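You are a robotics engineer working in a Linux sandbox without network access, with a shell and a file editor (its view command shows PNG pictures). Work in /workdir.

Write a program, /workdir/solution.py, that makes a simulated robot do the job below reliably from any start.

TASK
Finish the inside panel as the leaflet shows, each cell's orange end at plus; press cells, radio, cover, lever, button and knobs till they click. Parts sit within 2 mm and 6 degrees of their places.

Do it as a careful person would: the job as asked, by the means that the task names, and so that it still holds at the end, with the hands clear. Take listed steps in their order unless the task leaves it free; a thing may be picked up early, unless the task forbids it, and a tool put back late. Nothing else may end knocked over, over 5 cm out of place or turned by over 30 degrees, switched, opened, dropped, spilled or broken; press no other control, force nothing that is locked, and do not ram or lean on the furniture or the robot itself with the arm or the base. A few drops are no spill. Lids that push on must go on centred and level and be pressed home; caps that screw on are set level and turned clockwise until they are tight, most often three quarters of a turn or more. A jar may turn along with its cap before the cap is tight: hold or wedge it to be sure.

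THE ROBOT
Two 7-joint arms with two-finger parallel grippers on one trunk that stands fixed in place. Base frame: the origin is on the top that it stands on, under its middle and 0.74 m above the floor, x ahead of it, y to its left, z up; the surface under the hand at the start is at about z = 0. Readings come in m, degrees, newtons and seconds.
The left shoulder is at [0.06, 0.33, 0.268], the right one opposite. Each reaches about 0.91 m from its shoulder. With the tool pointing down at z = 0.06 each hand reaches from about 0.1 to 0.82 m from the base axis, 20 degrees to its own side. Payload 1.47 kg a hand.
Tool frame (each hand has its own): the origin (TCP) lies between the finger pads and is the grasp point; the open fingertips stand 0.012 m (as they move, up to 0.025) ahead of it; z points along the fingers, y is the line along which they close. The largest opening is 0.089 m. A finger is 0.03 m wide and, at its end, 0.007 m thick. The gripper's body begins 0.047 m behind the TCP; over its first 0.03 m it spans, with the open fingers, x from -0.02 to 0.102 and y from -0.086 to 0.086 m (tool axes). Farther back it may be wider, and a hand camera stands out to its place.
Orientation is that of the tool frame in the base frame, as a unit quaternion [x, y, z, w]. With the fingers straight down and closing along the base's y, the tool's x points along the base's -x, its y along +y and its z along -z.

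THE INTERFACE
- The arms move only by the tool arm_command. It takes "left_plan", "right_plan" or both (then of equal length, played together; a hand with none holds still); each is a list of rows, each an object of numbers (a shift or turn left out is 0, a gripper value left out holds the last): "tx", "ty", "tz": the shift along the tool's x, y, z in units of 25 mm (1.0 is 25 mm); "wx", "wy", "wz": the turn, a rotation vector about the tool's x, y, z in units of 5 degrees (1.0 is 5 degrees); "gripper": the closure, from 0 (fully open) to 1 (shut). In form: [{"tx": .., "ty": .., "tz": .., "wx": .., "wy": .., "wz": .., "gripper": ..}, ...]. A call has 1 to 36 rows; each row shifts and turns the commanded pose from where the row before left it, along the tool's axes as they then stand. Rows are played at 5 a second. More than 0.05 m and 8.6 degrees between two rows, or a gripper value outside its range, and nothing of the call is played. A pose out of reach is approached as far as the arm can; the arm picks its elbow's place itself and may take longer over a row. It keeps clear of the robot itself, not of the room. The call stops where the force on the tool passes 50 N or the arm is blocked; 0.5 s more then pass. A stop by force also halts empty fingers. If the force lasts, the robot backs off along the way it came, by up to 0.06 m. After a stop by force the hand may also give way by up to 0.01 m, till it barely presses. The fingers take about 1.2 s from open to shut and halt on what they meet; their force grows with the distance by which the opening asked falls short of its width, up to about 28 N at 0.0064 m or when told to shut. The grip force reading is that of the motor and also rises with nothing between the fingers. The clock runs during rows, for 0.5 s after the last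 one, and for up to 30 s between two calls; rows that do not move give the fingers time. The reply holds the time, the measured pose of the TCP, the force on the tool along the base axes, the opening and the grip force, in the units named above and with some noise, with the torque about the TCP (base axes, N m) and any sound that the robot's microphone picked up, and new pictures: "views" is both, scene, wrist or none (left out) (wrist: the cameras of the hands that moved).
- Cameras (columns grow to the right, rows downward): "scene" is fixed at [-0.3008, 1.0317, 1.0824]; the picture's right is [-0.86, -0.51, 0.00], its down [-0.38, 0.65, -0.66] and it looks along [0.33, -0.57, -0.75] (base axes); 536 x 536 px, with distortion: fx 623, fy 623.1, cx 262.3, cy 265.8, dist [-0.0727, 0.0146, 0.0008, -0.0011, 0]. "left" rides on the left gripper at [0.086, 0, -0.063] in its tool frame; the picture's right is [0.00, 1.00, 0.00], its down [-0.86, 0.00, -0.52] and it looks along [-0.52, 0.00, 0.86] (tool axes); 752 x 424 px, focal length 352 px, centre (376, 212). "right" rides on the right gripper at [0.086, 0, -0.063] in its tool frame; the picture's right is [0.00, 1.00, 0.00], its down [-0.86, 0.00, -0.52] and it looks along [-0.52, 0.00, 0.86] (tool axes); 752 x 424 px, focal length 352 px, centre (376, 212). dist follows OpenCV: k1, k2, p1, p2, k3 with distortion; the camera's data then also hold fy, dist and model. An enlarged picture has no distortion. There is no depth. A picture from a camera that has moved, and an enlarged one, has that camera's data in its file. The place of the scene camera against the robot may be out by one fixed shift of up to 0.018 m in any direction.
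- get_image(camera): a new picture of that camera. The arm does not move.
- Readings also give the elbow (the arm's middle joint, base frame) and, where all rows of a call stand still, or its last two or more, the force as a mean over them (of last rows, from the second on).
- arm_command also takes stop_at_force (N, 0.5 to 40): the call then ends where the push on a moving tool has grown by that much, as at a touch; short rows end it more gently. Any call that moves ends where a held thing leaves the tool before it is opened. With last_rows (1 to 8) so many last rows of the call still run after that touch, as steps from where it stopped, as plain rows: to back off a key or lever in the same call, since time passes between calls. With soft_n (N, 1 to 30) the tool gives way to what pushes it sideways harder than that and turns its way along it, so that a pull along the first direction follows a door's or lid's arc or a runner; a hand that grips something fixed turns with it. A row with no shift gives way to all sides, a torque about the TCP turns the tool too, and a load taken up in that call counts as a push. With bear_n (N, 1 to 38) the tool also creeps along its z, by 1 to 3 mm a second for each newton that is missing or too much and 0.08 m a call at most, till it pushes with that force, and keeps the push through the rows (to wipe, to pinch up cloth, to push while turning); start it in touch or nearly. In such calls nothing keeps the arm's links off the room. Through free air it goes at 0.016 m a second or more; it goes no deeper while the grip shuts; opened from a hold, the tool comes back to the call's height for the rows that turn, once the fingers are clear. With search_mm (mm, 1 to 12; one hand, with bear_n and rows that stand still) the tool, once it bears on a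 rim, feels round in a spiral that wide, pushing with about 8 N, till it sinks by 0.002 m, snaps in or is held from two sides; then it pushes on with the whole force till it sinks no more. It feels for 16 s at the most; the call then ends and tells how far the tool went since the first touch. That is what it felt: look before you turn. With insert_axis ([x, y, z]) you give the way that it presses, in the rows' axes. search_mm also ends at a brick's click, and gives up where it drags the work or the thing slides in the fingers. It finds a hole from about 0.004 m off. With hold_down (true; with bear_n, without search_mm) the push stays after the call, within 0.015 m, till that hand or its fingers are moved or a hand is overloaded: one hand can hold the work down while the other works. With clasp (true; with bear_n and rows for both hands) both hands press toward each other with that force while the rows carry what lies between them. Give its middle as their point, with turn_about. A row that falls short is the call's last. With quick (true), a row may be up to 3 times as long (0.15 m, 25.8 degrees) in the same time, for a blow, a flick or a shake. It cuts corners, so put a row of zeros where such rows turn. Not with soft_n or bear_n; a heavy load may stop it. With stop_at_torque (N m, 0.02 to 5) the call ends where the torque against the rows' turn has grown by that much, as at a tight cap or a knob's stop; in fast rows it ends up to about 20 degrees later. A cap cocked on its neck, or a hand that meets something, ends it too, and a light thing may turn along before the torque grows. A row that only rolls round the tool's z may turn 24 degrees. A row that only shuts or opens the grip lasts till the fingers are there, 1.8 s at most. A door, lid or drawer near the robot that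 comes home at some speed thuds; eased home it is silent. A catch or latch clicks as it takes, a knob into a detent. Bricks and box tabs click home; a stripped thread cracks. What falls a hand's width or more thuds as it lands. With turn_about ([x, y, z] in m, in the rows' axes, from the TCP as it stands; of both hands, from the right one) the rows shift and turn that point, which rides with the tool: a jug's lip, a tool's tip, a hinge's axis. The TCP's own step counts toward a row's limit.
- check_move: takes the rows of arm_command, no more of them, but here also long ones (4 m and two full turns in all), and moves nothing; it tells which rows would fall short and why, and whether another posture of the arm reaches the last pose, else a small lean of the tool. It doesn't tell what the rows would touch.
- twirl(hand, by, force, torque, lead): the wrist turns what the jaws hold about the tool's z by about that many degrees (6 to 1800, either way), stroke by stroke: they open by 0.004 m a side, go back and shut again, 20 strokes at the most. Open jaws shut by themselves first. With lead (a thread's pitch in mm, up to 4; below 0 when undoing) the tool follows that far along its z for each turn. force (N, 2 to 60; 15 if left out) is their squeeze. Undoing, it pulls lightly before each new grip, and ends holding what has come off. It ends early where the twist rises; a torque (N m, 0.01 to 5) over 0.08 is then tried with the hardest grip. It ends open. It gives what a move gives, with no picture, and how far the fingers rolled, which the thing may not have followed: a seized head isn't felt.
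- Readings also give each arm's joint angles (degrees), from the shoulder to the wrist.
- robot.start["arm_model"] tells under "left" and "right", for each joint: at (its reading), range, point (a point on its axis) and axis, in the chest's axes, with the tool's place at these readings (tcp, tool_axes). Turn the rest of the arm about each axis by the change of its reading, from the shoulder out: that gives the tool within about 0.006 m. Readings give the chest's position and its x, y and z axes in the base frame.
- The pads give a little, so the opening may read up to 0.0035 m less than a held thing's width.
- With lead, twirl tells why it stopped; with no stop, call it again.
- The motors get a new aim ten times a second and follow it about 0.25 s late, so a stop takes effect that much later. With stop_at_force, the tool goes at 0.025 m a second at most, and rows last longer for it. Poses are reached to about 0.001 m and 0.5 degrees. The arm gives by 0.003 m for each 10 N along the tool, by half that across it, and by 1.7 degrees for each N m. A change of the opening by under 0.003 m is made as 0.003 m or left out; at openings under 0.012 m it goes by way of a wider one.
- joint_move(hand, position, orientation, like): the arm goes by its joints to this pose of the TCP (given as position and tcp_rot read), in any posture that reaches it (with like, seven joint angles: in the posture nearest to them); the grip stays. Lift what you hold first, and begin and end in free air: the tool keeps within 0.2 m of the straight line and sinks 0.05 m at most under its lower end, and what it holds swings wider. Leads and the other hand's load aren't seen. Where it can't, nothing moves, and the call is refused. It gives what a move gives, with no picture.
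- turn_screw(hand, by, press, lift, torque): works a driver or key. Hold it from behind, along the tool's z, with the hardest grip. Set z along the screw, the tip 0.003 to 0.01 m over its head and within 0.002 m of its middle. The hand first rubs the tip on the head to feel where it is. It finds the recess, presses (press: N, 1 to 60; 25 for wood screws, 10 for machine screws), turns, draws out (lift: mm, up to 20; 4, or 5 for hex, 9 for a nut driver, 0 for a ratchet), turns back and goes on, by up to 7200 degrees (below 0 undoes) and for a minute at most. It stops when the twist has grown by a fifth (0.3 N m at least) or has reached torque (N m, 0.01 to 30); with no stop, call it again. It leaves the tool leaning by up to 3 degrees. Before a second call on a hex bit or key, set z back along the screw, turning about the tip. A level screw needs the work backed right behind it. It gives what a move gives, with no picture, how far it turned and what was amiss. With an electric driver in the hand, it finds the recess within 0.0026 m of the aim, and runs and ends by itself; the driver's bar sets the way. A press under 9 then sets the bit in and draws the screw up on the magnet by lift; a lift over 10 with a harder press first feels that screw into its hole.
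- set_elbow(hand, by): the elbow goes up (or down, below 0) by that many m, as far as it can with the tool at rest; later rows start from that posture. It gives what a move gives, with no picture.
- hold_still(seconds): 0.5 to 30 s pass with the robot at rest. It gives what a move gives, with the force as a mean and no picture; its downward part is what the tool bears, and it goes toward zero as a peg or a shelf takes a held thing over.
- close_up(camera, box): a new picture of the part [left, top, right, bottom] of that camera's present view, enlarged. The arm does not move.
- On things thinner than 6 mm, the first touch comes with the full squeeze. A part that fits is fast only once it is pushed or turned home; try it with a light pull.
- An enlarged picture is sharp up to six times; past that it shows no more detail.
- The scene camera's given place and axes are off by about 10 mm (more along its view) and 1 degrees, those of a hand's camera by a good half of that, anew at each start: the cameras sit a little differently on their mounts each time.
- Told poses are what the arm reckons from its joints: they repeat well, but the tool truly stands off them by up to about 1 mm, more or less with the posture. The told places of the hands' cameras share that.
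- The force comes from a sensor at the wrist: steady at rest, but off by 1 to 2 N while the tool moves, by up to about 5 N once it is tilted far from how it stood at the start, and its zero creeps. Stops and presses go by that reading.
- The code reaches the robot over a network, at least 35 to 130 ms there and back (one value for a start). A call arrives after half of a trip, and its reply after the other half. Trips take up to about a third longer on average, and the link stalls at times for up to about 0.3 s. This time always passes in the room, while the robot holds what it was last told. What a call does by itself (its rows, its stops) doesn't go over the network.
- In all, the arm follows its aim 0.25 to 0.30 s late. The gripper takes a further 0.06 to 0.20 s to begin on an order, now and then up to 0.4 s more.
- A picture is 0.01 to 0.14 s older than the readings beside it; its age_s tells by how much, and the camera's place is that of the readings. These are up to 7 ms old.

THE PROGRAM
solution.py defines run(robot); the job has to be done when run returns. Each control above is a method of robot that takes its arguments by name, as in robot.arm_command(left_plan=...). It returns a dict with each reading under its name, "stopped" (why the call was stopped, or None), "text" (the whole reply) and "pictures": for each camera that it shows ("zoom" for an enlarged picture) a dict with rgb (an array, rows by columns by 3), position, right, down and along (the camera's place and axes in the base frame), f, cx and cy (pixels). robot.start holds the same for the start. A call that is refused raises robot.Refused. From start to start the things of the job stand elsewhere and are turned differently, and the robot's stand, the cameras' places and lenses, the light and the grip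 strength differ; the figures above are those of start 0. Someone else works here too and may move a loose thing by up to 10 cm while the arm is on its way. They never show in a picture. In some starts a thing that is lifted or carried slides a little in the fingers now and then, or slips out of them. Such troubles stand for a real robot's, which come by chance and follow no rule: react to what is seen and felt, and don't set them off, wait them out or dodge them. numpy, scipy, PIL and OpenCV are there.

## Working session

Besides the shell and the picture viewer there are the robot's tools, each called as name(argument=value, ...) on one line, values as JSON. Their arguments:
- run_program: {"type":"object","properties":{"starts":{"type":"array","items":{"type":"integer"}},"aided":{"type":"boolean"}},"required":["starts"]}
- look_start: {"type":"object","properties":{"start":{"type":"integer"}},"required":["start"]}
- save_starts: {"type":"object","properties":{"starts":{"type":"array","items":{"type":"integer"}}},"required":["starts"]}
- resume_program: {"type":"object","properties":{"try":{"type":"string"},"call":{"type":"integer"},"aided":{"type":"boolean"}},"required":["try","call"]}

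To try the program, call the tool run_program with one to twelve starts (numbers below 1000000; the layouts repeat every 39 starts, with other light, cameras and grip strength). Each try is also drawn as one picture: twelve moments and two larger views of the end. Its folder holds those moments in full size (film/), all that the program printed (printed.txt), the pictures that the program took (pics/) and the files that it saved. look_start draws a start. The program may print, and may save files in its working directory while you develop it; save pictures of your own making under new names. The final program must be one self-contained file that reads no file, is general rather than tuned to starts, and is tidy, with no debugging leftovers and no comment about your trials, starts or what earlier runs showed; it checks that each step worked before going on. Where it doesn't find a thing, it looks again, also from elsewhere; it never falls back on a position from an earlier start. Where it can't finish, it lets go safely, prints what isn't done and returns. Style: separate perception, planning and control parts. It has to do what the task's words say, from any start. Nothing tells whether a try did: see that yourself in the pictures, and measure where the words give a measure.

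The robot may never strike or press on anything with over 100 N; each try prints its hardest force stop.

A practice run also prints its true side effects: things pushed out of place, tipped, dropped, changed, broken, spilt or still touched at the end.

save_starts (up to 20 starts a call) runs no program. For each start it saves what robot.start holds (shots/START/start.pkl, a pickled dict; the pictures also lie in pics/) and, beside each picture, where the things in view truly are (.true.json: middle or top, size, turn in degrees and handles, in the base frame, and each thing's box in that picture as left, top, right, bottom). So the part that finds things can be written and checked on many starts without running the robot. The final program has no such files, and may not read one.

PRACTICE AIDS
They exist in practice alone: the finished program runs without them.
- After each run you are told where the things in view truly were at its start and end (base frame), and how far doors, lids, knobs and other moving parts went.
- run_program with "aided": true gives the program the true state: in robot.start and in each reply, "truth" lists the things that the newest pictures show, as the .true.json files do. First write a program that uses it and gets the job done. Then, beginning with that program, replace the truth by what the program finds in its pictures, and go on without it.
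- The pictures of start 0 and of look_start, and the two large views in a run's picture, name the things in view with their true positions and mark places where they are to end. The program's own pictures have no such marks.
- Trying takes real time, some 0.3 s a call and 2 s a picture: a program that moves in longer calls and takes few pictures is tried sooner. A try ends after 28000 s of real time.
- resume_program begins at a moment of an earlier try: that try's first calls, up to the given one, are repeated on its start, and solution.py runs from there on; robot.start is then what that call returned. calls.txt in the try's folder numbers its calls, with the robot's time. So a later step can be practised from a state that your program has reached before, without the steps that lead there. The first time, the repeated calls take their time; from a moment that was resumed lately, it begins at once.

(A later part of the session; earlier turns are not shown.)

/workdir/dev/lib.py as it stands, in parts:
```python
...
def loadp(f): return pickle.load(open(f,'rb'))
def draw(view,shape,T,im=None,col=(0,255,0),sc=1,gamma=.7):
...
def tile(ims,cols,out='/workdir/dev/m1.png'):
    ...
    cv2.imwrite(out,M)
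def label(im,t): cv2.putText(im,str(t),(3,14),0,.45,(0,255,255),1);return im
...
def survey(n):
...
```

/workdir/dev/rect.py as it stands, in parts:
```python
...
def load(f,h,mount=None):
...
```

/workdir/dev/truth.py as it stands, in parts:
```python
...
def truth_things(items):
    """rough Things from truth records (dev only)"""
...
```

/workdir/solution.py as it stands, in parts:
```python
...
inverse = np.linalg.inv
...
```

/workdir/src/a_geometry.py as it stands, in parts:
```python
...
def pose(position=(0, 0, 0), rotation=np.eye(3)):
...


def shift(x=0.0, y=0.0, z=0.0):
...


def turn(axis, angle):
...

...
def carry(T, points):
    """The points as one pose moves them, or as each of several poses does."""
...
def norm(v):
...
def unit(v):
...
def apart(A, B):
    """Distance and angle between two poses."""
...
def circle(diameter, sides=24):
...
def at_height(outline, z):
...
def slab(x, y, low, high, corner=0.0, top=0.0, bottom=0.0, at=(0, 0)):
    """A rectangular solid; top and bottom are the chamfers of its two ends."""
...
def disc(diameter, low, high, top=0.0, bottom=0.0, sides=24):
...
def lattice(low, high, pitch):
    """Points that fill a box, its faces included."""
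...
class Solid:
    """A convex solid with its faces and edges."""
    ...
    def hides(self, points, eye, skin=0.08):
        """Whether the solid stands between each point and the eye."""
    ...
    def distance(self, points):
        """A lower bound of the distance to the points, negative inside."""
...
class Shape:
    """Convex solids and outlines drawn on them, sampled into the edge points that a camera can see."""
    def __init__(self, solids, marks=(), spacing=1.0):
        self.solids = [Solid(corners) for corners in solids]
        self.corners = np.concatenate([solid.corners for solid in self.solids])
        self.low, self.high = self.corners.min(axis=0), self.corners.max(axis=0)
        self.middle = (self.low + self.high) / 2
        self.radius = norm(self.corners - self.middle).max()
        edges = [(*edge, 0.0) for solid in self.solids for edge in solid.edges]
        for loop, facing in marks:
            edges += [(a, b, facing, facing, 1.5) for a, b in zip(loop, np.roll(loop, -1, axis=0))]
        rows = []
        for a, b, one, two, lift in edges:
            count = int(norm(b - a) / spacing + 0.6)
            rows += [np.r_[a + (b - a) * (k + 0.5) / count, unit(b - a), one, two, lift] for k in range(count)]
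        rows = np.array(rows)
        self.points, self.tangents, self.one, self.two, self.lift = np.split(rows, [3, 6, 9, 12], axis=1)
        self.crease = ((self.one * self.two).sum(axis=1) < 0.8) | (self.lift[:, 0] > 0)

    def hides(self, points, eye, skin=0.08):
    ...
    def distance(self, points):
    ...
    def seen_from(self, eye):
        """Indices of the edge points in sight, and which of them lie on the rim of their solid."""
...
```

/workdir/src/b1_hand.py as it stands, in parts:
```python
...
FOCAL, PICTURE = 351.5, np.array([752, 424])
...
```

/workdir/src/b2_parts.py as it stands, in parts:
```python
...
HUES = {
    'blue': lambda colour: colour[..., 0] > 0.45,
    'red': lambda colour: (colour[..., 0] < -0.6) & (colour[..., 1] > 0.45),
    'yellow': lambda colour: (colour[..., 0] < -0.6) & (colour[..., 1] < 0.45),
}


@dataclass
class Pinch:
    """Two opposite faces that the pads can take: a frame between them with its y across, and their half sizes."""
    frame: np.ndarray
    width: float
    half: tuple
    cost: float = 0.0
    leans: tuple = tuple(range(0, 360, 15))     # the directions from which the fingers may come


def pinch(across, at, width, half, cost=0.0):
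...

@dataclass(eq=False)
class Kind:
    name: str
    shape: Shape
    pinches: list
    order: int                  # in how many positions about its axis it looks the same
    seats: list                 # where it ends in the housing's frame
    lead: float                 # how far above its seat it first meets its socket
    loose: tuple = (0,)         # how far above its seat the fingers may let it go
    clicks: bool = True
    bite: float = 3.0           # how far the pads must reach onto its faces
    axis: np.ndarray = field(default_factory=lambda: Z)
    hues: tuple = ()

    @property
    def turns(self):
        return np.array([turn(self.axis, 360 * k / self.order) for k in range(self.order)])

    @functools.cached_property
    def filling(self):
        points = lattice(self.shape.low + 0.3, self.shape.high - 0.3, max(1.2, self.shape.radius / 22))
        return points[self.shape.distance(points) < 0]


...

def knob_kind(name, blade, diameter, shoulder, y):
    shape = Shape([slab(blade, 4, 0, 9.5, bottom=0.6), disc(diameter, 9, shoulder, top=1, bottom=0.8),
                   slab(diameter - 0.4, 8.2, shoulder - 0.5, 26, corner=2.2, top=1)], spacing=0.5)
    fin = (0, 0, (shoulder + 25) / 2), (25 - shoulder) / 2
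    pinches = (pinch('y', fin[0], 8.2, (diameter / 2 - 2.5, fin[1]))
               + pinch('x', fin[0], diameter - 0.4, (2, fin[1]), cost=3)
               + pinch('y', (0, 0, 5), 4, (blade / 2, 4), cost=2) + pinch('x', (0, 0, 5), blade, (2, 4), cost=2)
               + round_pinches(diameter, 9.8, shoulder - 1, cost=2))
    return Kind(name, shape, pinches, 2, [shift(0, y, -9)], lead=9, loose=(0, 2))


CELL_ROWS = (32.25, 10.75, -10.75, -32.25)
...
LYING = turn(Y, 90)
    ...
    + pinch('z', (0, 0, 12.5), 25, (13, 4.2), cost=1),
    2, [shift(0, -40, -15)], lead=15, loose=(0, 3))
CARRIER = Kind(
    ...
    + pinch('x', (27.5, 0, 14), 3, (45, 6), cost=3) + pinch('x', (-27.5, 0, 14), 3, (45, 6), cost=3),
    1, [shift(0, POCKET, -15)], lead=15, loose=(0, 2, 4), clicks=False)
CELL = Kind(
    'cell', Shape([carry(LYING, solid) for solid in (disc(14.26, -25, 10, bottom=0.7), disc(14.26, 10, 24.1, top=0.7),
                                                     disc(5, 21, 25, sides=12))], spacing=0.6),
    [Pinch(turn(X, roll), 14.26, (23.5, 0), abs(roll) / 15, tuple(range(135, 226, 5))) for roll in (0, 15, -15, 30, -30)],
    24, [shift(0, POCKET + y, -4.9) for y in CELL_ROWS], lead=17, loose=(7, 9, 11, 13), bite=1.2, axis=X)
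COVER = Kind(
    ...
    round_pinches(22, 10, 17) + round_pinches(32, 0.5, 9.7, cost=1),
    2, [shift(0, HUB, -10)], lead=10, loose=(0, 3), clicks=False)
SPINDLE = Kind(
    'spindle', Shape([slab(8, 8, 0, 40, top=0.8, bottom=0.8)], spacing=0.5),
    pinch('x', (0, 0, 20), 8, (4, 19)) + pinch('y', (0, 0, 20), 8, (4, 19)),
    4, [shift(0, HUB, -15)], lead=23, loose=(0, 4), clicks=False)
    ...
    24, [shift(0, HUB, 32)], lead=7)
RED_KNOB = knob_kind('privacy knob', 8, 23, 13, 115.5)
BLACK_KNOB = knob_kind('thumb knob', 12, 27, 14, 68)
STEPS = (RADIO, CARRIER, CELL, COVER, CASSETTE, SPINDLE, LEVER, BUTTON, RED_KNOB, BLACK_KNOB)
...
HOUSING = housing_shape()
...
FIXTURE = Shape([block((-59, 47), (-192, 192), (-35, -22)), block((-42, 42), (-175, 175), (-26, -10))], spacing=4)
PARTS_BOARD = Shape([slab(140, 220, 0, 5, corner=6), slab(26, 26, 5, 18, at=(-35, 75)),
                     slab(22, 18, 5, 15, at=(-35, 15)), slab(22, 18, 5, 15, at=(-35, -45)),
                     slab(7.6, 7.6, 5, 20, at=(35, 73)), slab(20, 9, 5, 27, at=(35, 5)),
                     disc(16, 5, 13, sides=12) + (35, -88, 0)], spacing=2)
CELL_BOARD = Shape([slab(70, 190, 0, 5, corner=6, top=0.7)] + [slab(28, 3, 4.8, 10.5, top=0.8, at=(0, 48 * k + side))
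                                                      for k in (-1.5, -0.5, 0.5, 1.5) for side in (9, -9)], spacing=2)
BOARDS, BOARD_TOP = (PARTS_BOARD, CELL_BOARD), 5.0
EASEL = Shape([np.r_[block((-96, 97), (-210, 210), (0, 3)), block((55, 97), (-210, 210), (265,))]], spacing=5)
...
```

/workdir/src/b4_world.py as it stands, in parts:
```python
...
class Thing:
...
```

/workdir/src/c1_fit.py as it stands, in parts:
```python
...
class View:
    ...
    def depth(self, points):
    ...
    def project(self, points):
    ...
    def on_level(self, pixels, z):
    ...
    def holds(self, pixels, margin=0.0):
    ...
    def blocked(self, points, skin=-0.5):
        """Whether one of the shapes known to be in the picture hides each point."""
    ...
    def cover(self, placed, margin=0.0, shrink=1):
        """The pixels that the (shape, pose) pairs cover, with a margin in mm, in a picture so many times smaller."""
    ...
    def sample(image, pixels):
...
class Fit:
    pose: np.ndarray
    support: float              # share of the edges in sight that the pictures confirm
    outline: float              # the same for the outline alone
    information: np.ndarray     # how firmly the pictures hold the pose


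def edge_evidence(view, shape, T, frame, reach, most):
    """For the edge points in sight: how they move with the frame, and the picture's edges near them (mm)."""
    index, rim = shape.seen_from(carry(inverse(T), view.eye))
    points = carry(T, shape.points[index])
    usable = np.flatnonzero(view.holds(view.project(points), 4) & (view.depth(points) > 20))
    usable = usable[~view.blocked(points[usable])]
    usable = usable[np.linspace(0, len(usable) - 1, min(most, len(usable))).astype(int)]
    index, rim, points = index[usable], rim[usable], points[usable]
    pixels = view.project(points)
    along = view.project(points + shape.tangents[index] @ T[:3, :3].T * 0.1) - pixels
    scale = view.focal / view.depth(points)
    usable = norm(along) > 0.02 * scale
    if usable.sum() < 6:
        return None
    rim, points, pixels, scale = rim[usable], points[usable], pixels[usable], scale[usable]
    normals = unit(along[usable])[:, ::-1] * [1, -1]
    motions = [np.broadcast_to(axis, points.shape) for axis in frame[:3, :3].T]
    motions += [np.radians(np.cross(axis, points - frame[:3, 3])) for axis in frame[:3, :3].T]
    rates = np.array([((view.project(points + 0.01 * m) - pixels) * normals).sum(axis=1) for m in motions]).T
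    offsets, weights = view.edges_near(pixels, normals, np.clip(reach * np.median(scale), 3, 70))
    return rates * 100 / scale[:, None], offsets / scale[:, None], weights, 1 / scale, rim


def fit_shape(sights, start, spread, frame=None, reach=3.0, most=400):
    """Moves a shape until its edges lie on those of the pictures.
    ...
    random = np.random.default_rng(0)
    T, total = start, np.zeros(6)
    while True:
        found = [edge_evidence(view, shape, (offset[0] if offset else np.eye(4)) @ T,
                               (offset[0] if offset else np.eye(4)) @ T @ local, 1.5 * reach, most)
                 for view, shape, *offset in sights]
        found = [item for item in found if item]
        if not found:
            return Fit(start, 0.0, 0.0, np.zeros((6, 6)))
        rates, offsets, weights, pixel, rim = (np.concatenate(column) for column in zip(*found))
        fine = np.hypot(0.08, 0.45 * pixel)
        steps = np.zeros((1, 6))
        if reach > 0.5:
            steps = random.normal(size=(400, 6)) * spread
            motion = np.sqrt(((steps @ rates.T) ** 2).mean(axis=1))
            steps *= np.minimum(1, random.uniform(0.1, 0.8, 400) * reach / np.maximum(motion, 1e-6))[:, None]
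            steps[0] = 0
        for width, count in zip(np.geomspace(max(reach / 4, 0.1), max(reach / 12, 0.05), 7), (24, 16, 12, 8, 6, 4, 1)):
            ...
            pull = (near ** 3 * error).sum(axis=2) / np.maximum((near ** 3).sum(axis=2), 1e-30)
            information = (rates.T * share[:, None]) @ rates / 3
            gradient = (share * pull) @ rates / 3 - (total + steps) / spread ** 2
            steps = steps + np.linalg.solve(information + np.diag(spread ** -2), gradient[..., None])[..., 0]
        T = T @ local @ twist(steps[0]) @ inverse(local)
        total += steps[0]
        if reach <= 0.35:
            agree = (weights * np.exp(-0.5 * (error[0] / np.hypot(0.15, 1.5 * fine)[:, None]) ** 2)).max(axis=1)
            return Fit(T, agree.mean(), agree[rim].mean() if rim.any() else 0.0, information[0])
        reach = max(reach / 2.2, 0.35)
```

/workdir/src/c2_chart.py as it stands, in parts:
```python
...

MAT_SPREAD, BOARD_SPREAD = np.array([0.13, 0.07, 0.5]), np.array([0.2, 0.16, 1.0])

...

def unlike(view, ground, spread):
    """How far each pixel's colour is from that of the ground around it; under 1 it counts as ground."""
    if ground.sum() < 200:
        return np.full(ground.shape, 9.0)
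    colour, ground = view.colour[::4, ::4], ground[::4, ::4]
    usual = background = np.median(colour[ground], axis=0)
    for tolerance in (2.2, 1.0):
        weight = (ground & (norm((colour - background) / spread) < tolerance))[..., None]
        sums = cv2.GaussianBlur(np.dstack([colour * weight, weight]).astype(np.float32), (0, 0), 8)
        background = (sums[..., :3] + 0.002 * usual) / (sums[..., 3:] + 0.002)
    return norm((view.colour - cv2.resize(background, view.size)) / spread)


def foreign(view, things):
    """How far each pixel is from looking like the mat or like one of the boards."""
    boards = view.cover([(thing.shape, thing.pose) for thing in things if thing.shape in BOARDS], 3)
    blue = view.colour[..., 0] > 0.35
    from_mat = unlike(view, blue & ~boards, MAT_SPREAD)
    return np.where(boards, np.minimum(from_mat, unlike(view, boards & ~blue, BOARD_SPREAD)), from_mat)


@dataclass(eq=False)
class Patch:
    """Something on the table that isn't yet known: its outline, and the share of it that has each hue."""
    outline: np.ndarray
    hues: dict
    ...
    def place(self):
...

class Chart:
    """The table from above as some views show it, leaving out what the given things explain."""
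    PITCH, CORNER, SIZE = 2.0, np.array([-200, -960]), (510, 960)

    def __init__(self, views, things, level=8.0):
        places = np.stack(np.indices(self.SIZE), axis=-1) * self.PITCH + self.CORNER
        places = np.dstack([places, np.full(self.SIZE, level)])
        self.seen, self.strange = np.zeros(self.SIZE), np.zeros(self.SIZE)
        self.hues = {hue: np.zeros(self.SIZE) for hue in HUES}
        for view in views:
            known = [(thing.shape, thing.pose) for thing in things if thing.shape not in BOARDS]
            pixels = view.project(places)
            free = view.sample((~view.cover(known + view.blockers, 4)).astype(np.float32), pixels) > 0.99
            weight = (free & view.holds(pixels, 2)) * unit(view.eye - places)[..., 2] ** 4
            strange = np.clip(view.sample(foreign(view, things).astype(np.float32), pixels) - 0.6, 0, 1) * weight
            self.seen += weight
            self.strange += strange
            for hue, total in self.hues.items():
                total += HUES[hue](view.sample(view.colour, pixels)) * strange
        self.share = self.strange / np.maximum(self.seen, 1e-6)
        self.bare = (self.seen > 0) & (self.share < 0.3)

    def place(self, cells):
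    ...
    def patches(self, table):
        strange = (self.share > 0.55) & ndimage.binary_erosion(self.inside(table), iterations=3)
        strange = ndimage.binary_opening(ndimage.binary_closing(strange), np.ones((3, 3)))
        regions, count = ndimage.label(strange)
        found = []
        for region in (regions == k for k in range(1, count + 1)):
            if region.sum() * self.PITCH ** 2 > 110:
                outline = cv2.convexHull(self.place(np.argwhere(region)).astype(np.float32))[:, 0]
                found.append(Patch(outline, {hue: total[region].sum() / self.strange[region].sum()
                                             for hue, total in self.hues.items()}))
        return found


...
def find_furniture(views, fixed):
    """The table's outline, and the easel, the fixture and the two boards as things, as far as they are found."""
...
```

View /workdir/dev/m1.png

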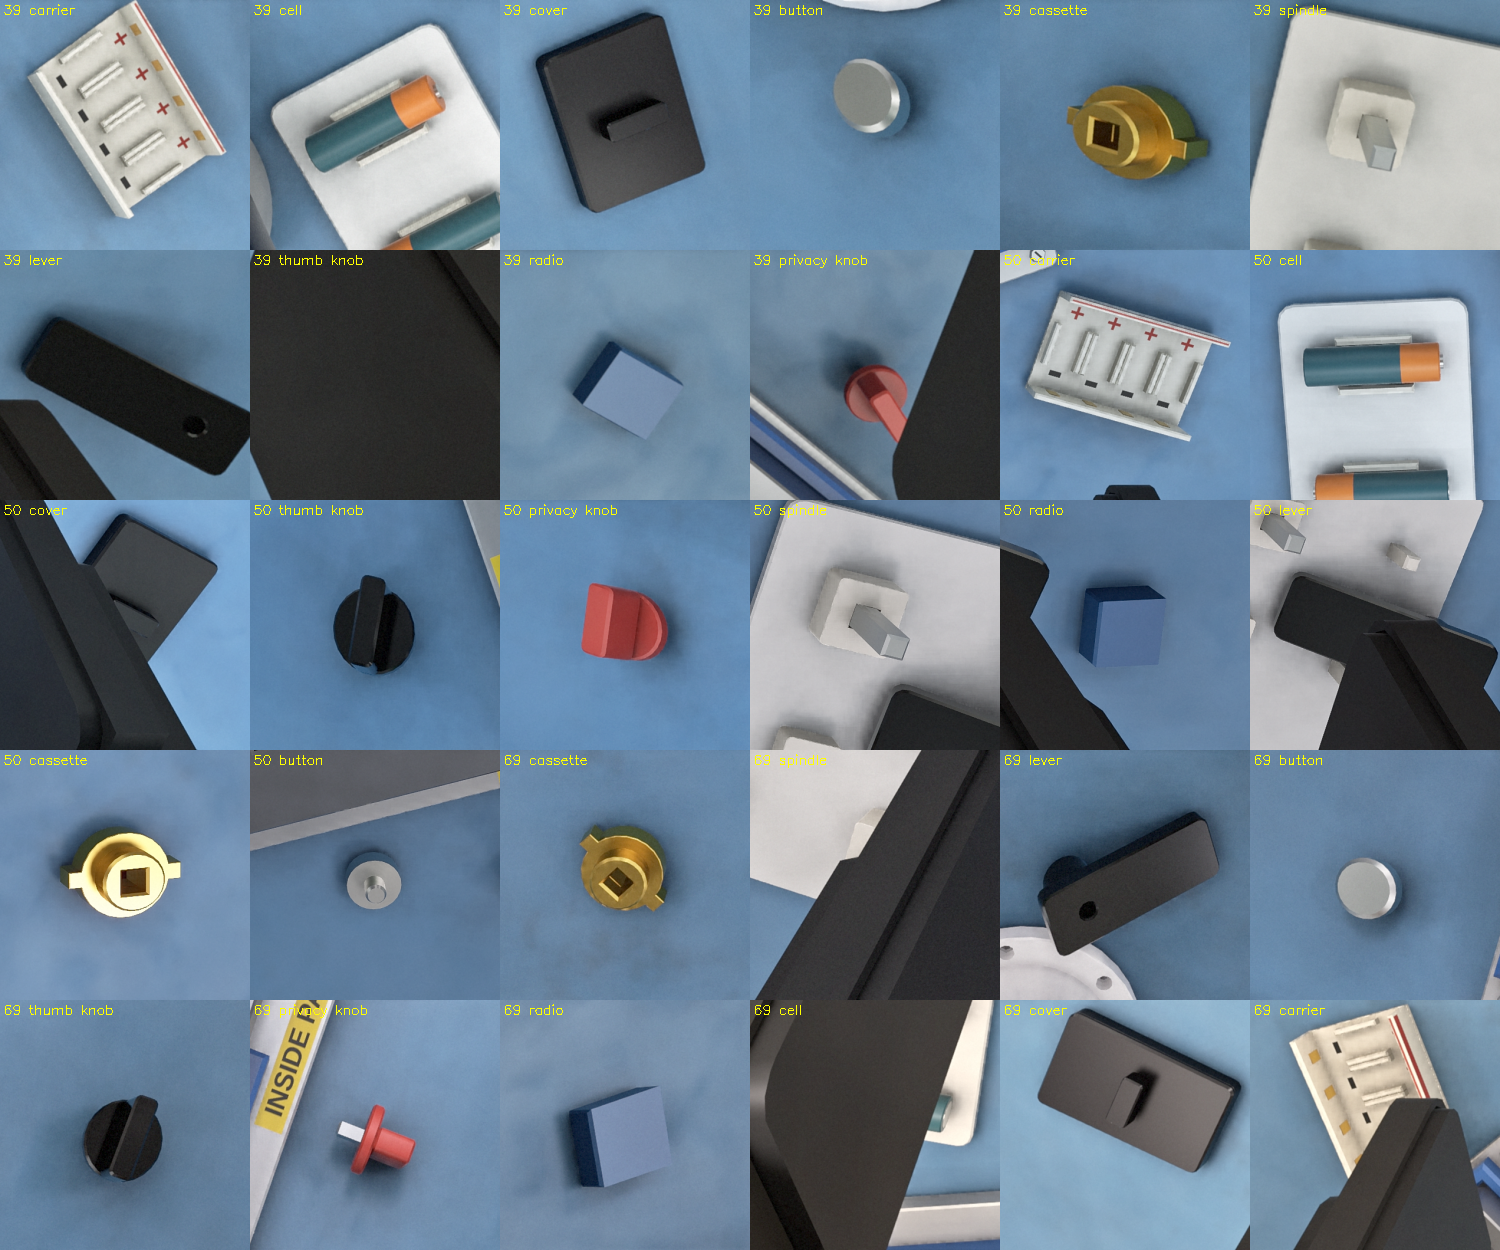

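```bash
cd /workdir && python3 - <<'EOF'
import re
def sub(f,a,b,n=1):
    s=open(f).read();assert a in s,(f,a);open(f,'w').write(s.replace(a,b,n))
# patches become things
s=open('src/c2_chart.py').read()
a=s.index('@dataclass(eq=False)\nclass Patch');b=s.index('class Chart')
s=s[:a]+s[b:]
s=s.replace("MAT_SPREAD, BOARD_SPREAD = np.array([0.13, 0.07, 0.5]), np.array([0.2, 0.16, 1.0])","MAT_SPREAD, BOARD_SPREAD = np.array([0.13, 0.07, 0.5]), np.array([0.2, 0.16, 0.7])")
a=s.index('def unlike');b=s.index('class Chart')
s=s[:a]+'''def unlike(view, ground, spread):
    """How far each pixel's colour is from that of the ground around it; under 1 it counts as ground."""
    if ground.sum() < 200:
        return np.full(ground.shape, 9.0)
    colour, ground = view.colour[::4, ::4], ground[::4, ::4]
    usual = background = np.median(colour[ground], axis=0)
    for tolerance in (2.2, 1.0):
        weight = (ground & (norm((colour - background) / spread) < tolerance))[..., None]
        sums = cv2.GaussianBlur(np.dstack([colour * weight, weight]).astype(np.float32), (0, 0), 8 * view.focal / FOCAL)
        background = (sums[..., :3] + 0.002 * usual) / (sums[..., 3:] + 0.002)
    return norm((view.colour - cv2.resize(background, view.size)) / spread)


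def foreign(view, furniture):
    """For each pixel: 0 where it looks like the mat or a board, 1 where it doesn't, NaN where neither is to be seen."""
    placed = [(thing.shape, thing.pose) for thing in furniture]
    boards = view.cover([item for item in placed if item[0] in BOARDS], 3)
    free = ~view.cover([item for item in placed if item[0] not in BOARDS] + view.blockers, 3)
    blue = view.colour[..., 0] > 0.35
    away = unlike(view, free & blue & ~boards, MAT_SPREAD)
    away = np.where(boards, np.minimum(away, unlike(view, free & boards & ~blue, BOARD_SPREAD)), away)
    return np.where(free, np.clip(away - 0.6, 0, 1), np.nan).astype(np.float32)


'''+s[b:]
a=s.index('        for view in views:\n            known');b=s.index('            self.seen += weight')
s=s[:a]+'''        for view in views:
            pixels = view.project(places)
            strange = view.sample(foreign(view, things), pixels)
            weight = (np.isfinite(strange) & view.holds(pixels, 2)) * unit(view.eye - places)[..., 2] ** 4
            strange = np.nan_to_num(strange) * weight
'''+s[b:]
s=s.replace('''                outline = cv2.convexHull(self.place(np.argwhere(region)).astype(np.float32))[:, 0]
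                found.append(Patch(outline, {hue: total[region].sum() / self.strange[region].sum()
                                             for hue, total in self.hues.items()}))''','''                place, size, angle = cv2.minAreaRect(self.place(np.argwhere(region)).astype(np.float32))
                hues = {hue: total[region].sum() / self.strange[region].sum() for hue, total in self.hues.items()}
                found.append(Patch(shift(*place) @ turn(Z, angle), size, hues))''')
open('src/c2_chart.py','w').write(s)
sub('src/b4_world.py','''@dataclass(eq=False)
class Load:''','''class Patch(Thing):
    """Something on the table that isn't yet known: its size, and the share of it that has each hue."""

    def __init__(self, T, size, hues):
        super().__init__(Shape([slab(*size, 0, 32)], spacing=10), T)
        self.size, self.hues, self.looks = np.sort(size), hues, 0

    def misfit(self, kind):
        """How unlikely it is to be a part of this kind."""
        size = np.sort(kind.shape.high - kind.shape.low)[1:]
        return norm(np.log((self.size + 4) / (size + 4))) * 3 + sum(
            abs(min(share * 4, 1) - (hue == kind.hue)) for hue, share in self.hues.items())


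@dataclass(eq=False)
class Load:''')
sub('src/b2_parts.py','''    hues: tuple = ()
''','''    hue: str = None
    spots: list = ()            # what tells its ends apart
''')
sub('src/b2_parts.py','''@dataclass(eq=False)
class Kind:''','''@dataclass
class Spot:
    """A piece of a part's surface, and whether a good share of it shows a hue."""
    points: np.ndarray
    hue: str
    shows: bool


@dataclass(eq=False)
class Kind:''')
sub('src/b2_parts.py','''    'yellow': lambda colour: (colour[..., 0] < -0.6) & (colour[..., 1] < 0.45),
}''','''    'yellow': lambda colour: (colour[..., 0] < -0.6) & (colour[..., 1] < 0.45),
}''')
EOF
cat > src/c3_parts.py <<'EOF'
# ======================================================================================
# Perception: which part lies at a place, and how
# ======================================================================================

@functools.cache
def resting_poses(kind):
    """The ways in which a part can lie on a level surface, each with its middle over the origin."""
    corners = kind.shape.corners - kind.filling.mean(axis=0)
    faces = ConvexHull(corners).equations
    downs, poses = [], []
    for *down, offset in faces[np.argsort(-faces[:, 3])]:
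        T = pose(rotation=Rotation.align_vectors([-Z], [down])[0].as_matrix())
        tipped = unit(at_height(circle(0.1, 12), -1)) @ T[:3, :3]
        stable = (corners @ tipped.T).max(axis=0).min() > 0.02 - offset
        if stable and all((carry(kind.turns, down) @ other).max() < 0.94 for other in downs):
            downs.append(down)
            poses.append(shift(*-carry(T, kind.shape.middle)[:2], -carry(T, kind.shape.corners)[:, 2].min()) @ T)
    return poses


def ring_round(mask, width):
    return (cv2.dilate(mask.astype(np.uint8), np.ones((2 * width + 1,) * 2)) > 0) & ~mask


def evidence_picture(view):
    """Three layers: two for the way in which an edge runs at each pixel, one for whether it is foreign."""
    down, right = np.gradient(cv2.GaussianBlur(view.tone, (0, 0), 0.9), axis=(0, 1))
    doubled = np.dstack([(down ** 2 - right ** 2).sum(axis=2), -2 * (down * right).sum(axis=2)])
    slope = np.sqrt(norm(doubled))
    layers = np.dstack([unit(doubled) * (slope / (slope + 5))[..., None], np.nan_to_num(view.foreign, nan=0.5)])
    return cv2.GaussianBlur(layers.astype(np.float32), (0, 0), 1.8)


def template(view, shape, T):
    """What the evidence picture should show of a shape at this pose."""
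    index, rim = shape.seen_from(carry(inverse(T), view.eye))
    points = carry(T, shape.points[index])
    pixels = view.project(points)
    x, y = ((view.project(points + shape.tangents[index] @ T[:3, :3].T * 0.1) - pixels) * (1 + rim[:, None])).T
    lengths = np.hypot(x, y) + 1e-9
    layers = np.zeros((*view.size[::-1], 3), np.float32)
    columns, rows = np.clip(pixels.round().astype(int), 0, view.size - 1).T
    np.add.at(layers[..., :2], (rows, columns), np.c_[x * x - y * y, 2 * x * y] / lengths[:, None] / lengths.sum())
    inside = view.cover([(shape, T)])
    ring = ring_round(inside, 4)
    layers[..., 2] = 0.5 * (inside / inside.sum() - ring / ring.sum())
    return layers


def guesses(view, kind, place, reach, levels):
    """For each way in which the part may lie near a place, the poses that suit the picture best, with a score."""
    pitch = kind.shape.radius / 40
    near = view.window(place, pitch, 52)
    picture = evidence_picture(view.window(place, pitch, 52 + int(reach / pitch)))
    found = []
    for level, rest in itertools.product(levels, resting_poses(kind)):
        period = 360 // kind.order if abs(rest[2, :3] @ kind.axis) > 0.99 else 360
        trials = []
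        for yaw in range(0, period, 10):
            T = shift(*near.on_level(near.centre_of_window, level + carry(rest, kind.shape.middle)[2])[:2], level) @ turn(Z, yaw) @ rest
            _, score, _, corner = cv2.minMaxLoc(cv2.matchTemplate(picture, template(near, kind.shape, T), cv2.TM_CCORR))
            middle = carry(T, kind.shape.middle)
            moved = near.on_level(near.project(middle) + corner - int(reach / pitch), middle[2])
            trials.append((score, yaw, shift(*(moved - middle)) @ T))
        while trials:
            score, yaw, T = max(trials, key=lambda trial: trial[0])
            found.append((score, T))
            trials = [trial for trial in trials if 25 < (trial[1] - yaw) % period < period - 25]
    return sorted(found, key=lambda guess: -guess[0])
EOF
python3 - <<'EOF'
def sub(f,a,b,n=1):
    s=open(f).read();assert a in s,(f,a);open(f,'w').write(s.replace(a,b,n))
sub('/workdir/src/c1_fit.py','''    @property
    def eye(self):''','''    def window(self, point, pitch, half):
        """A square piece of the view round a point, with one pixel for each pitch mm there."""
        scale = self.depth(point) / self.focal / pitch
        view, offset = copy.copy(self), half - scale * self.project(point)
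        view.focal, view.centre, view.size = scale * self.focal, scale * self.centre + offset, np.full(2, 2 * half + 1)
        for layer in ('tone', 'foreign'):
            smooth = cv2.GaussianBlur(getattr(self, layer), (0, 0), 0.4 / scale)
            setattr(view, layer, cv2.warpAffine(smooth, np.c_[scale * np.eye(2), offset], view.size,
                                                borderMode=cv2.BORDER_REPLICATE))
        return view

    @property
    def eye(self):''')
sub('/workdir/src/c3_parts.py',"near.centre_of_window","near.size // 2")
EOF
cat > dev/t_guess.py <<'EOF'
exec(open('/workdir/dev/lib.py').read());exec(open('/workdir/dev/truth.py').read())
def furn(n):
    f=f'/workdir/dev/cache_furn{n}.pkl';W,V,T=survey(n);names=dict(EASEL=EASEL,FIXTURE=FIXTURE,HOUSING=HOUSING,PARTS_BOARD=PARTS_BOARD,CELL_BOARD=CELL_BOARD)
    if not os.path.exists(f):
        table,F=find_furniture(V,W.things);pickle.dump((table,[(next(k for k,s in names.items() if s is t.shape),t.pose) for t in F]),open(f,'wb'))
    table,F=loadp(f);return W,V,T,table,[Thing(names[k],p) for k,p in F]
if __name__=='__main__':
  ims=[]
  for n in map(int,sys.argv[1:]):
    W,V,T,table,F=furn(n);TT=[t for t in truth_things(T) if t.kind];seen=set()
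    for v in V:
        for z in v.zooms:
            t=min(TT,key=lambda t:norm(t.middle-z.middle));k=t.kind
            if z.blocked(carry(t.pose,k.shape.corners)).mean()>.2 or k in seen: continue
            seen.add(k);t0=time.time();z.foreign=foreign(z,W.things+F)
            G=guesses(z,k,t.middle+[4,-3,0],15,[0,5] if k in(CELL,SPINDLE) else [0])
            print(n,k.name,round(time.time()-t0,1),'s',[(round(s,2),round(norm(carry(P,k.shape.middle)-t.middle)),round(min(apart(P@S,t.pose)[1] for S in k.turns))) for s,P in G[:4]])
            im=draw(z,k.shape,G[0][1]);u=z.project(z.middle).round().astype(int);x=int(np.clip(u[0]-212,0,752-424))
            ims.append(label(cv2.resize(im[:,x:x+424],(250,250),interpolation=cv2.INTER_AREA),k.name))
  tile(ims,6)
EOF
OMP_NUM_THREADS=1 python3 dev/t_guess.py 39 69
```

```text
39 carrier 3.5 s [(0.97, 2, 180), (0.97, 2, 180), (0.84, 2, 5), (0.84, 2, 175)]
39 cell 0.8 s [(0.87, 0, 8), (0.86, 5, 8), (0.78, 1, 177), (0.77, 5, 177)]
39 cover 0.8 s [(1.05, 9, 180), (0.92, 2, 4), (0.46, 65, 118), (0.45, 14, 180)]
39 button 1.0 s [(0.6, 4, 50), (0.6, 4, 50), (0.59, 2, 2), (0.55, 5, 180)]
39 cassette 2.9 s [(0.85, 2, 3), (0.77, 8, 180), (0.74, 1, 83), (0.72, 2, 27)]
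39 spindle 0.9 s [(0.37, 5, 180), (0.37, 5, 4), (0.37, 2, 180), (0.37, 2, 4)]
39 lever 1.9 s [(0.94, 4, 0), (0.88, 38, 173), (0.71, 9, 180), (0.68, 9, 160)]
39 radio 0.8 s [(0.78, 2, 1), (0.77, 1, 179), (0.65, 10, 90), (0.64, 8, 89)]
39 thumb knob 3.3 s [(0.76, 2, 5), (0.63, 2, 25), (0.61, 2, 49), (0.61, 3, 41)]
39 privacy knob 3.6 s [(0.62, 15, 45), (0.58, 2, 5), (0.56, 5, 180), (0.55, 5, 180)]
69 cassette 2.0 s [(0.81, 2, 3), (0.78, 5, 180), (0.71, 6, 137), (0.7, 7, 125)]
69 lever 1.3 s [(0.74, 3, 3), (0.73, 7, 49), (0.72, 8, 175), (0.61, 7, 179)]
69 button 0.6 s [(0.69, 2, 1), (0.68, 4, 49), (0.68, 4, 49), (0.66, 4, 49)]
69 thumb knob 2.1 s [(0.84, 1, 2), (0.72, 2, 180), (0.72, 2, 180), (0.7, 2, 180)]
69 privacy knob 3.3 s [(0.63, 2, 114), (0.6, 1, 115), (0.58, 4, 82), (0.57, 1, 105)]
69 spindle 0.9 s [(0.43, 5, 1), (0.43, 5, 180), (0.42, 2, 1), (0.42, 2, 180)]
69 radio 0.8 s [(0.74, 3, 4), (0.71, 2, 176), (0.61, 5, 94), (0.59, 16, 90)]
69 cover 0.7 s [(0.99, 15, 180), (0.98, 8, 5), (0.73, 41, 90), (0.62, 47, 90)]
69 carrier 2.1 s [(0.91, 5, 180), (0.91, 5, 180), (0.77, 3, 4), (0.77, 2, 176)]
```

```bash
cd /workdir && python3 - <<'EOF'
def sub(f,a,b,n=1):
    s=open(f).read();assert a in s,(f,a);open(f,'w').write(s.replace(a,b,n))
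f='src/b2_parts.py'
sub(f,'''@dataclass
class Spot:
    """A piece of a part's surface, and whether a good share of it shows a hue."""
    points: np.ndarray
    hue: str
    shows: bool
''','''@dataclass
class Badge:
    """What tells the ends of a part apart: points on a mark, its hue (None for print), and the turn end for end."""
    points: np.ndarray
    hue: str
    flip: np.ndarray
''')
sub(f,"    spots: list = ()            # what tells its ends apart\n","    badge: Badge = None\n")
sub(f,"    2, [shift(0, -40, -15)], lead=15, loose=(0, 3))","    2, [shift(0, -40, -15)], lead=15, loose=(0, 3), hue='blue',\n    badge=Badge(lattice((-9, -2, 25.1), (9, 2, 25.1), 0.4), None, shift(z=25) @ turn(Y, 180)))")
sub(f,"lead=15, loose=(0, 2, 4), clicks=False)","lead=15, loose=(0, 2, 4), clicks=False,\n    badge=Badge(np.concatenate([lattice((16, y - 2, 3.4), (20, y + 2, 3.4), 0.8) for y in CELL_ROWS]\n                               + [lattice((26.8, -40, 20.7), (28.2, 40, 20.7), 1.4)]), 'red', turn(Z, 180)))")
sub(f,"loose=(7, 9, 11, 13), bite=1.2, axis=X)","loose=(7, 9, 11, 13), bite=1.2, axis=X,\n    hue='yellow', badge=Badge(carry(LYING, disc(14.5, 13, 22, top=0.1, bottom=0.1)), 'yellow', turn(Z, 180)))")
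sub(f,"lead=10, loose=(0, 3), clicks=False)","lead=10, loose=(0, 3), clicks=False, hue='yellow')")
sub(f,"def knob_kind(name, blade, diameter, shoulder, y):","def knob_kind(name, blade, diameter, shoulder, y, hue=None):")
sub(f,"lead=9, loose=(0, 2))","lead=9, loose=(0, 2), hue=hue)")
sub(f,"23, 13, 115.5)","23, 13, 115.5, 'red')")
sub('src/a_geometry.py',"        self.solids = [Solid(corners) for corners in solids]\n","        self.solids, self.spacing = [Solid(corners) for corners in solids], spacing\n")
f='src/c1_fit.py'
sub(f,"    information: np.ndarray     # how firmly the pictures hold the pose\n","    length: float               # of the edges in sight, as they appear\n")
sub(f,"    usable = usable[~view.blocked(points[usable])]\n","    usable = usable[~view.blocked(points[usable])]\n    stride = shape.spacing * max(1, len(usable) / most)\n")
sub(f,"    normals = unit(along[usable])[:, ::-1] * [1, -1]\n","    normals, lengths = unit(along[usable])[:, ::-1] * [1, -1], stride * norm(along[usable]) / scale / 0.1\n")
sub(f,"weights, 1 / scale, rim\n","weights, 1 / scale, rim, lengths\n")
sub(f,"return Fit(start, 0.0, 0.0, np.zeros((6, 6)))","return Fit(start, 0.0, 0.0, 0.0)")
sub(f,"rates, offsets, weights, pixel, rim = (","rates, offsets, weights, pixel, rim, lengths = (")
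sub(f,"else 0.0, information[0])","else 0.0, lengths.sum())")
EOF
cat >> src/c3_parts.py <<'EOF'


def badge_evidence(view, kind, T):
    """Up to 1 for seeing the part's badge where the pose has it, and for missing it at the other end; else down to -1."""
    total = 0.0
    for sign, end in ((1, T), (-1, T @ kind.badge.flip)):
        points = carry(end, kind.badge.points)
        seen = view.holds(view.project(points)) & ~view.blocked(points)
        seen &= ~kind.shape.hides(carry(inverse(T), points), carry(inverse(T), view.eye), -0.02)
        pixels = view.project(points[seen])
        if seen.mean() > 0.2 and np.linalg.svd(pixels - pixels.mean(axis=0))[1][1] > 1.8 * np.sqrt(seen.sum()):
            colour = view.sample(view.colour, pixels)
            shown = 4 * (HUES[kind.badge.hue](colour).mean() if kind.badge.hue else colour[:, 0].std())
            total += sign * np.clip(2 * shown - 1, -1, 1)
    return total


def standing_out(view, kind, T):
    """How well the part's hue and the edge of what is foreign agree with the pose, from about -1 to 1."""
    inside = view.cover([(kind.shape, T)])
    ring = ring_round(inside, int(3 * view.focal / view.depth(T[:3, 3])) + 1)
    within, around = (np.r_[view.foreign[mask & np.isfinite(view.foreign)], [0.5] * 50].mean() for mask in (inside, ring))
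    colour = view.colour[inside & ~view.cover(view.blockers)]
    shares = {hue: test(colour).sum() / max(len(colour), 1) for hue, test in HUES.items()}
    return within,around,shares
EOF
cat > dev/t_fine.py <<'EOF'
__name__='x';exec(open('/workdir/dev/t_guess.py').read())
rows=[]
for n in map(int,sys.argv[2:]):
    W,V,T,table,F=furn(n);TT=[t for t in truth_things(T) if t.kind];seen={}
    for v in V:
        for iz,z in enumerate(v.zooms):
            t=min(TT,key=lambda t:norm(t.middle-z.middle));k=t.kind
            if z.blocked(carry(t.pose,k.shape.corners)).mean()>.1 or seen.get(k,0)>1: continue
            seen[k]=seen.get(k,0)+1;z.foreign=foreign(z,W.things+F);z.blockers+=[(f.shape,f.pose) for f in F if f.shape is PARTS_BOARD and k is SPINDLE]
            lv=[5] if any(f.shape in BOARDS and f.shape.solids[0].distance(carry(inverse(f.pose),t.middle*[1,1,0]+[0,0,2]))<0 for f in F) else [0]
            for k2 in STEPS:
                if not .6<k2.shape.radius/k.shape.radius<1.5: continue
                G=guesses(z,k2,t.middle+[4,-3,0],15,lv)
                for rank,(s,P) in enumerate(G[:8 if k2 is k else 3]):
                    f=fit_shape([(z,k2.shape)],P,(2,2,.3,.3,.3,5),shift(*carry(P,k2.shape.middle)),reach=k2.shape.radius/8,most=200)
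                    rows.append(dict(n=n,view=(V.index(v),iz),true=k.name,kind=k2.name,rank=rank,score=s,support=f.support,outline=f.outline,length=f.length,pose=f.pose,
                      d=norm(carry(f.pose,k2.shape.middle)-t.middle),a=min(apart(f.pose@S,t.pose)[1] for S in k2.turns),so=standing_out(z,k2,f.pose),badge=badge_evidence(z,k2,f.pose) if k2.badge else 0))
    pickle.dump(rows,open(sys.argv[1],'wb'));print(n,flush=True)
EOF
export OMP_NUM_THREADS=1; (timeout 560 python3 dev/t_fine.py /tmp/f1.pkl 39 43 45 47 48 50 52 > /tmp/o1 2>&1 &  timeout 560 python3 dev/t_fine.py /tmp/f2.pkl 57 61 64 69 70 73 76 > /tmp/o2 2>&1; wait); cat /tmp/o1 /tmp/o2
```

```text
39
43
45
57
61
64
```

```bash
cd /workdir && cat > /tmp/an.py <<'EOF'
import pickle,numpy as np,itertools
rows=pickle.load(open('/tmp/f1.pkl','rb'))+pickle.load(open('/tmp/f2.pkl','rb'))
G={}
for r in rows: G.setdefault((r['n'],r['view']),[]).append(r)
def show(r): return f"{r['kind'][:6]:6} r{r['rank']} s{r['score']:.2f} sup{r['support']:.2f} out{r['outline']:.2f} L{r['length']:.0f} in{r['so'][0]:.2f} ar{r['so'][1]:.2f} d{r['d']:.0f} a{r['a']:.0f} b{r['badge']:.1f}"
def m(r): return r['length']**.5*(r['support']*.5+r['outline']*.5+.4*(r['so'][0]-r['so'][1])-.4)
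bad=0
by={}
for key,R in G.items():
    R=sorted(R,key=lambda r:-m(r));good=[r for r in R if r['kind']==r['true'] and r['d']<6 and (r['a']<12 or (r['a']>168 and r['kind'] in('radio','cell','carrier','spindle') ))]
    if good: by.setdefault(R[0]['true'],[]).append([good[0][k] for k in('rank','support','outline','length')]+list(good[0]['so'][:2])+list(good[0]['so'][2].values())+[abs(good[0]['badge'])])
    if not good or good[0] is not R[0]:
        bad+=1;print(key,R[0]['true'],'|',show(R[0]),'|',show(good[0]) if good else None)
print(bad,len(G));np.set_printoptions(precision=2,suppress=True,linewidth=170)
for k,v in by.items(): print(k,len(v),np.min(v,0),np.median(v,0),np.max(v,0),sep='\n   ')
EOF
python3 /tmp/an.py
```

```text
(39, (7, 0)) button | privac r2 s0.63 sup0.28 out0.35 L282 in0.88 ar0.13 d8 a65 b0.0 | button r1 s0.60 sup0.38 out0.35 L148 in0.93 ar0.42 d4 a1 b0.0
(45, (1, 5)) button | privac r1 s0.64 sup0.30 out0.40 L301 in0.91 ar0.23 d5 a55 b0.0 | button r0 s0.68 sup0.40 out0.51 L161 in0.96 ar0.38 d2 a2 b0.0
(57, (4, 2)) button | privac r0 s0.70 sup0.29 out0.38 L292 in0.94 ar0.21 d7 a55 b0.0 | button r2 s0.64 sup0.40 out0.32 L155 in0.98 ar0.43 d3 a4 b0.0
(61, (0, 4)) button | privac r0 s0.68 sup0.35 out0.44 L306 in0.94 ar0.20 d4 a60 b0.0 | button r0 s0.64 sup0.43 out0.51 L163 in0.98 ar0.39 d4 a1 b0.0
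(61, (1, 3)) button | privac r0 s0.70 sup0.35 out0.38 L283 in0.93 ar0.19 d5 a53 b0.0 | button r0 s0.67 sup0.46 out0.44 L163 in0.98 ar0.45 d2 a2 b0.0
(64, (0, 6)) button | button r3 s0.60 sup0.37 out0.54 L157 in0.99 ar0.35 d4 a49 b0.0 | button r0 s0.65 sup0.37 out0.38 L162 in0.98 ar0.36 d1 a5 b0.0
(64, (5, 3)) thumb knob | thumb  r0 s0.80 sup0.58 out0.66 L296 in0.89 ar0.09 d5 a74 b0.0 | None
(64, (6, 0)) button | button r3 s0.62 sup0.36 out0.63 L156 in0.97 ar0.35 d1 a49 b0.0 | button r0 s0.66 sup0.41 out0.47 L148 in0.97 ar0.35 d1 a7 b0.0
8 108
carrier
   10
   [   2.      0.58    0.57 2006.97    1.      0.26    0.      0.      0.      0.  ]
   [   2.      0.65    0.68 2135.54    1.      0.35    0.      0.01    0.01    1.3 ]
   [   3.      0.72    0.83 2227.23    1.      0.39    0.      0.04    0.05    1.83]
cell
   12
   [  0.     0.68   0.7  185.64   0.95   0.09   0.14   0.     0.25   2.  ]
   [  0.     0.73   0.81 200.11   0.97   0.12   0.32   0.     0.27   2.  ]
   [  0.     0.81   0.85 222.79   0.98   0.17   0.53   0.     0.29   2.  ]
cover
   11
   [  1.     0.61   0.56 802.21   1.     0.19   0.     0.     0.     0.  ]
   [  1.     0.74   0.82 937.45   1.     0.29   0.05   0.     0.     0.  ]
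   [   1.      0.88    0.94 1007.82    1.      0.55    0.09    0.      0.      0.  ]
button
   11
   [  0.     0.37   0.32 148.     0.93   0.35   0.01   0.     0.     0.  ]
   [  0.     0.4    0.46 160.45   0.98   0.39   0.1    0.     0.     0.  ]
   [  2.     0.48   0.51 164.43   0.99   0.45   0.21   0.     0.     0.  ]
cassette
   11
   [  0.     0.65   0.53 445.27   1.     0.17   0.     0.     0.39   0.  ]
   [  0.     0.67   0.58 482.81   1.     0.32   0.01   0.     0.8    0.  ]
   [  0.     0.78   0.73 537.75   1.     0.46   0.02   0.     0.87   0.  ]
spindle
   10
   [ 0.    0.71  0.85 84.44  0.05  0.01  0.    0.    0.    0.  ]
   [ 1.    0.78  0.88 96.74  0.1   0.02  0.    0.    0.    0.  ]
   [  1.     0.86   0.93 122.73   0.21   0.07   0.     0.     0.     0.  ]
lever
   12
   [  0.     0.45   0.46 561.37   0.49   0.09   0.     0.     0.     0.  ]
   [  0.     0.56   0.61 607.08   0.99   0.3    0.06   0.     0.     0.  ]
   [  1.     0.7    0.85 763.66   1.     0.41   0.2    0.     0.     0.  ]
radio
   12
   [  0.     0.63   0.6  193.85   0.73   0.14   0.24   0.     0.     0.  ]
   [  0.     0.77   0.75 202.03   0.99   0.25   0.99   0.     0.     0.21]
   [  1.     0.87   0.85 214.5    1.     0.45   1.     0.     0.     1.  ]
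thumb knob
   8
   [  0.     0.59   0.65 257.45   0.98   0.07   0.08   0.     0.     0.  ]
   [  0.     0.62   0.68 309.84   0.98   0.23   0.13   0.     0.     0.  ]
   [  0.     0.64   0.78 337.88   0.99   0.35   0.25   0.     0.     0.  ]
privacy knob
   10
   [  0.     0.57   0.65 229.45   1.     0.24   0.     0.9    0.     0.  ]
   [  0.     0.64   0.74 265.73   1.     0.34   0.     0.94   0.     0.  ]
   [  0.     0.68   0.8  296.04   1.     0.39   0.02   0.97   0.     0.  ]
```

```bash
cd /workdir && cat > /tmp/z.py <<'EOF'
exec(open('/workdir/dev/lib.py').read())
rows=pickle.load(open('/tmp/f1.pkl','rb'))+pickle.load(open('/tmp/f2.pkl','rb'))
ims=[]
for n,view in [(39,(7,0)),(45,(1,5)),(57,(4,2)),(61,(0,4)),(61,(1,3)),(64,(0,6)),(64,(5,3)),(64,(6,0))]:
    W,V,T=survey(n);z=V[view[0]].zooms[view[1]]
    R=[r for r in rows if r['n']==n and r['view']==view and r['kind']==r['true']];r=min(R,key=lambda r:r['a']) if R[0]['true']=='button' else R[0]
    k=next(k for k in STEPS if k.name==r['kind']);u=(z.project(z.middle)*2).round().astype(int)
    im=draw(z,k.shape,r['pose'],sc=2);ims.append(im[max(u[1]-180,0):u[1]+180,max(u[0]-180,0):u[0]+180])
tile(ims,4)
EOF
OMP_NUM_THREADS=1 python3 /tmp/z.py
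```

```text
(no output)
```

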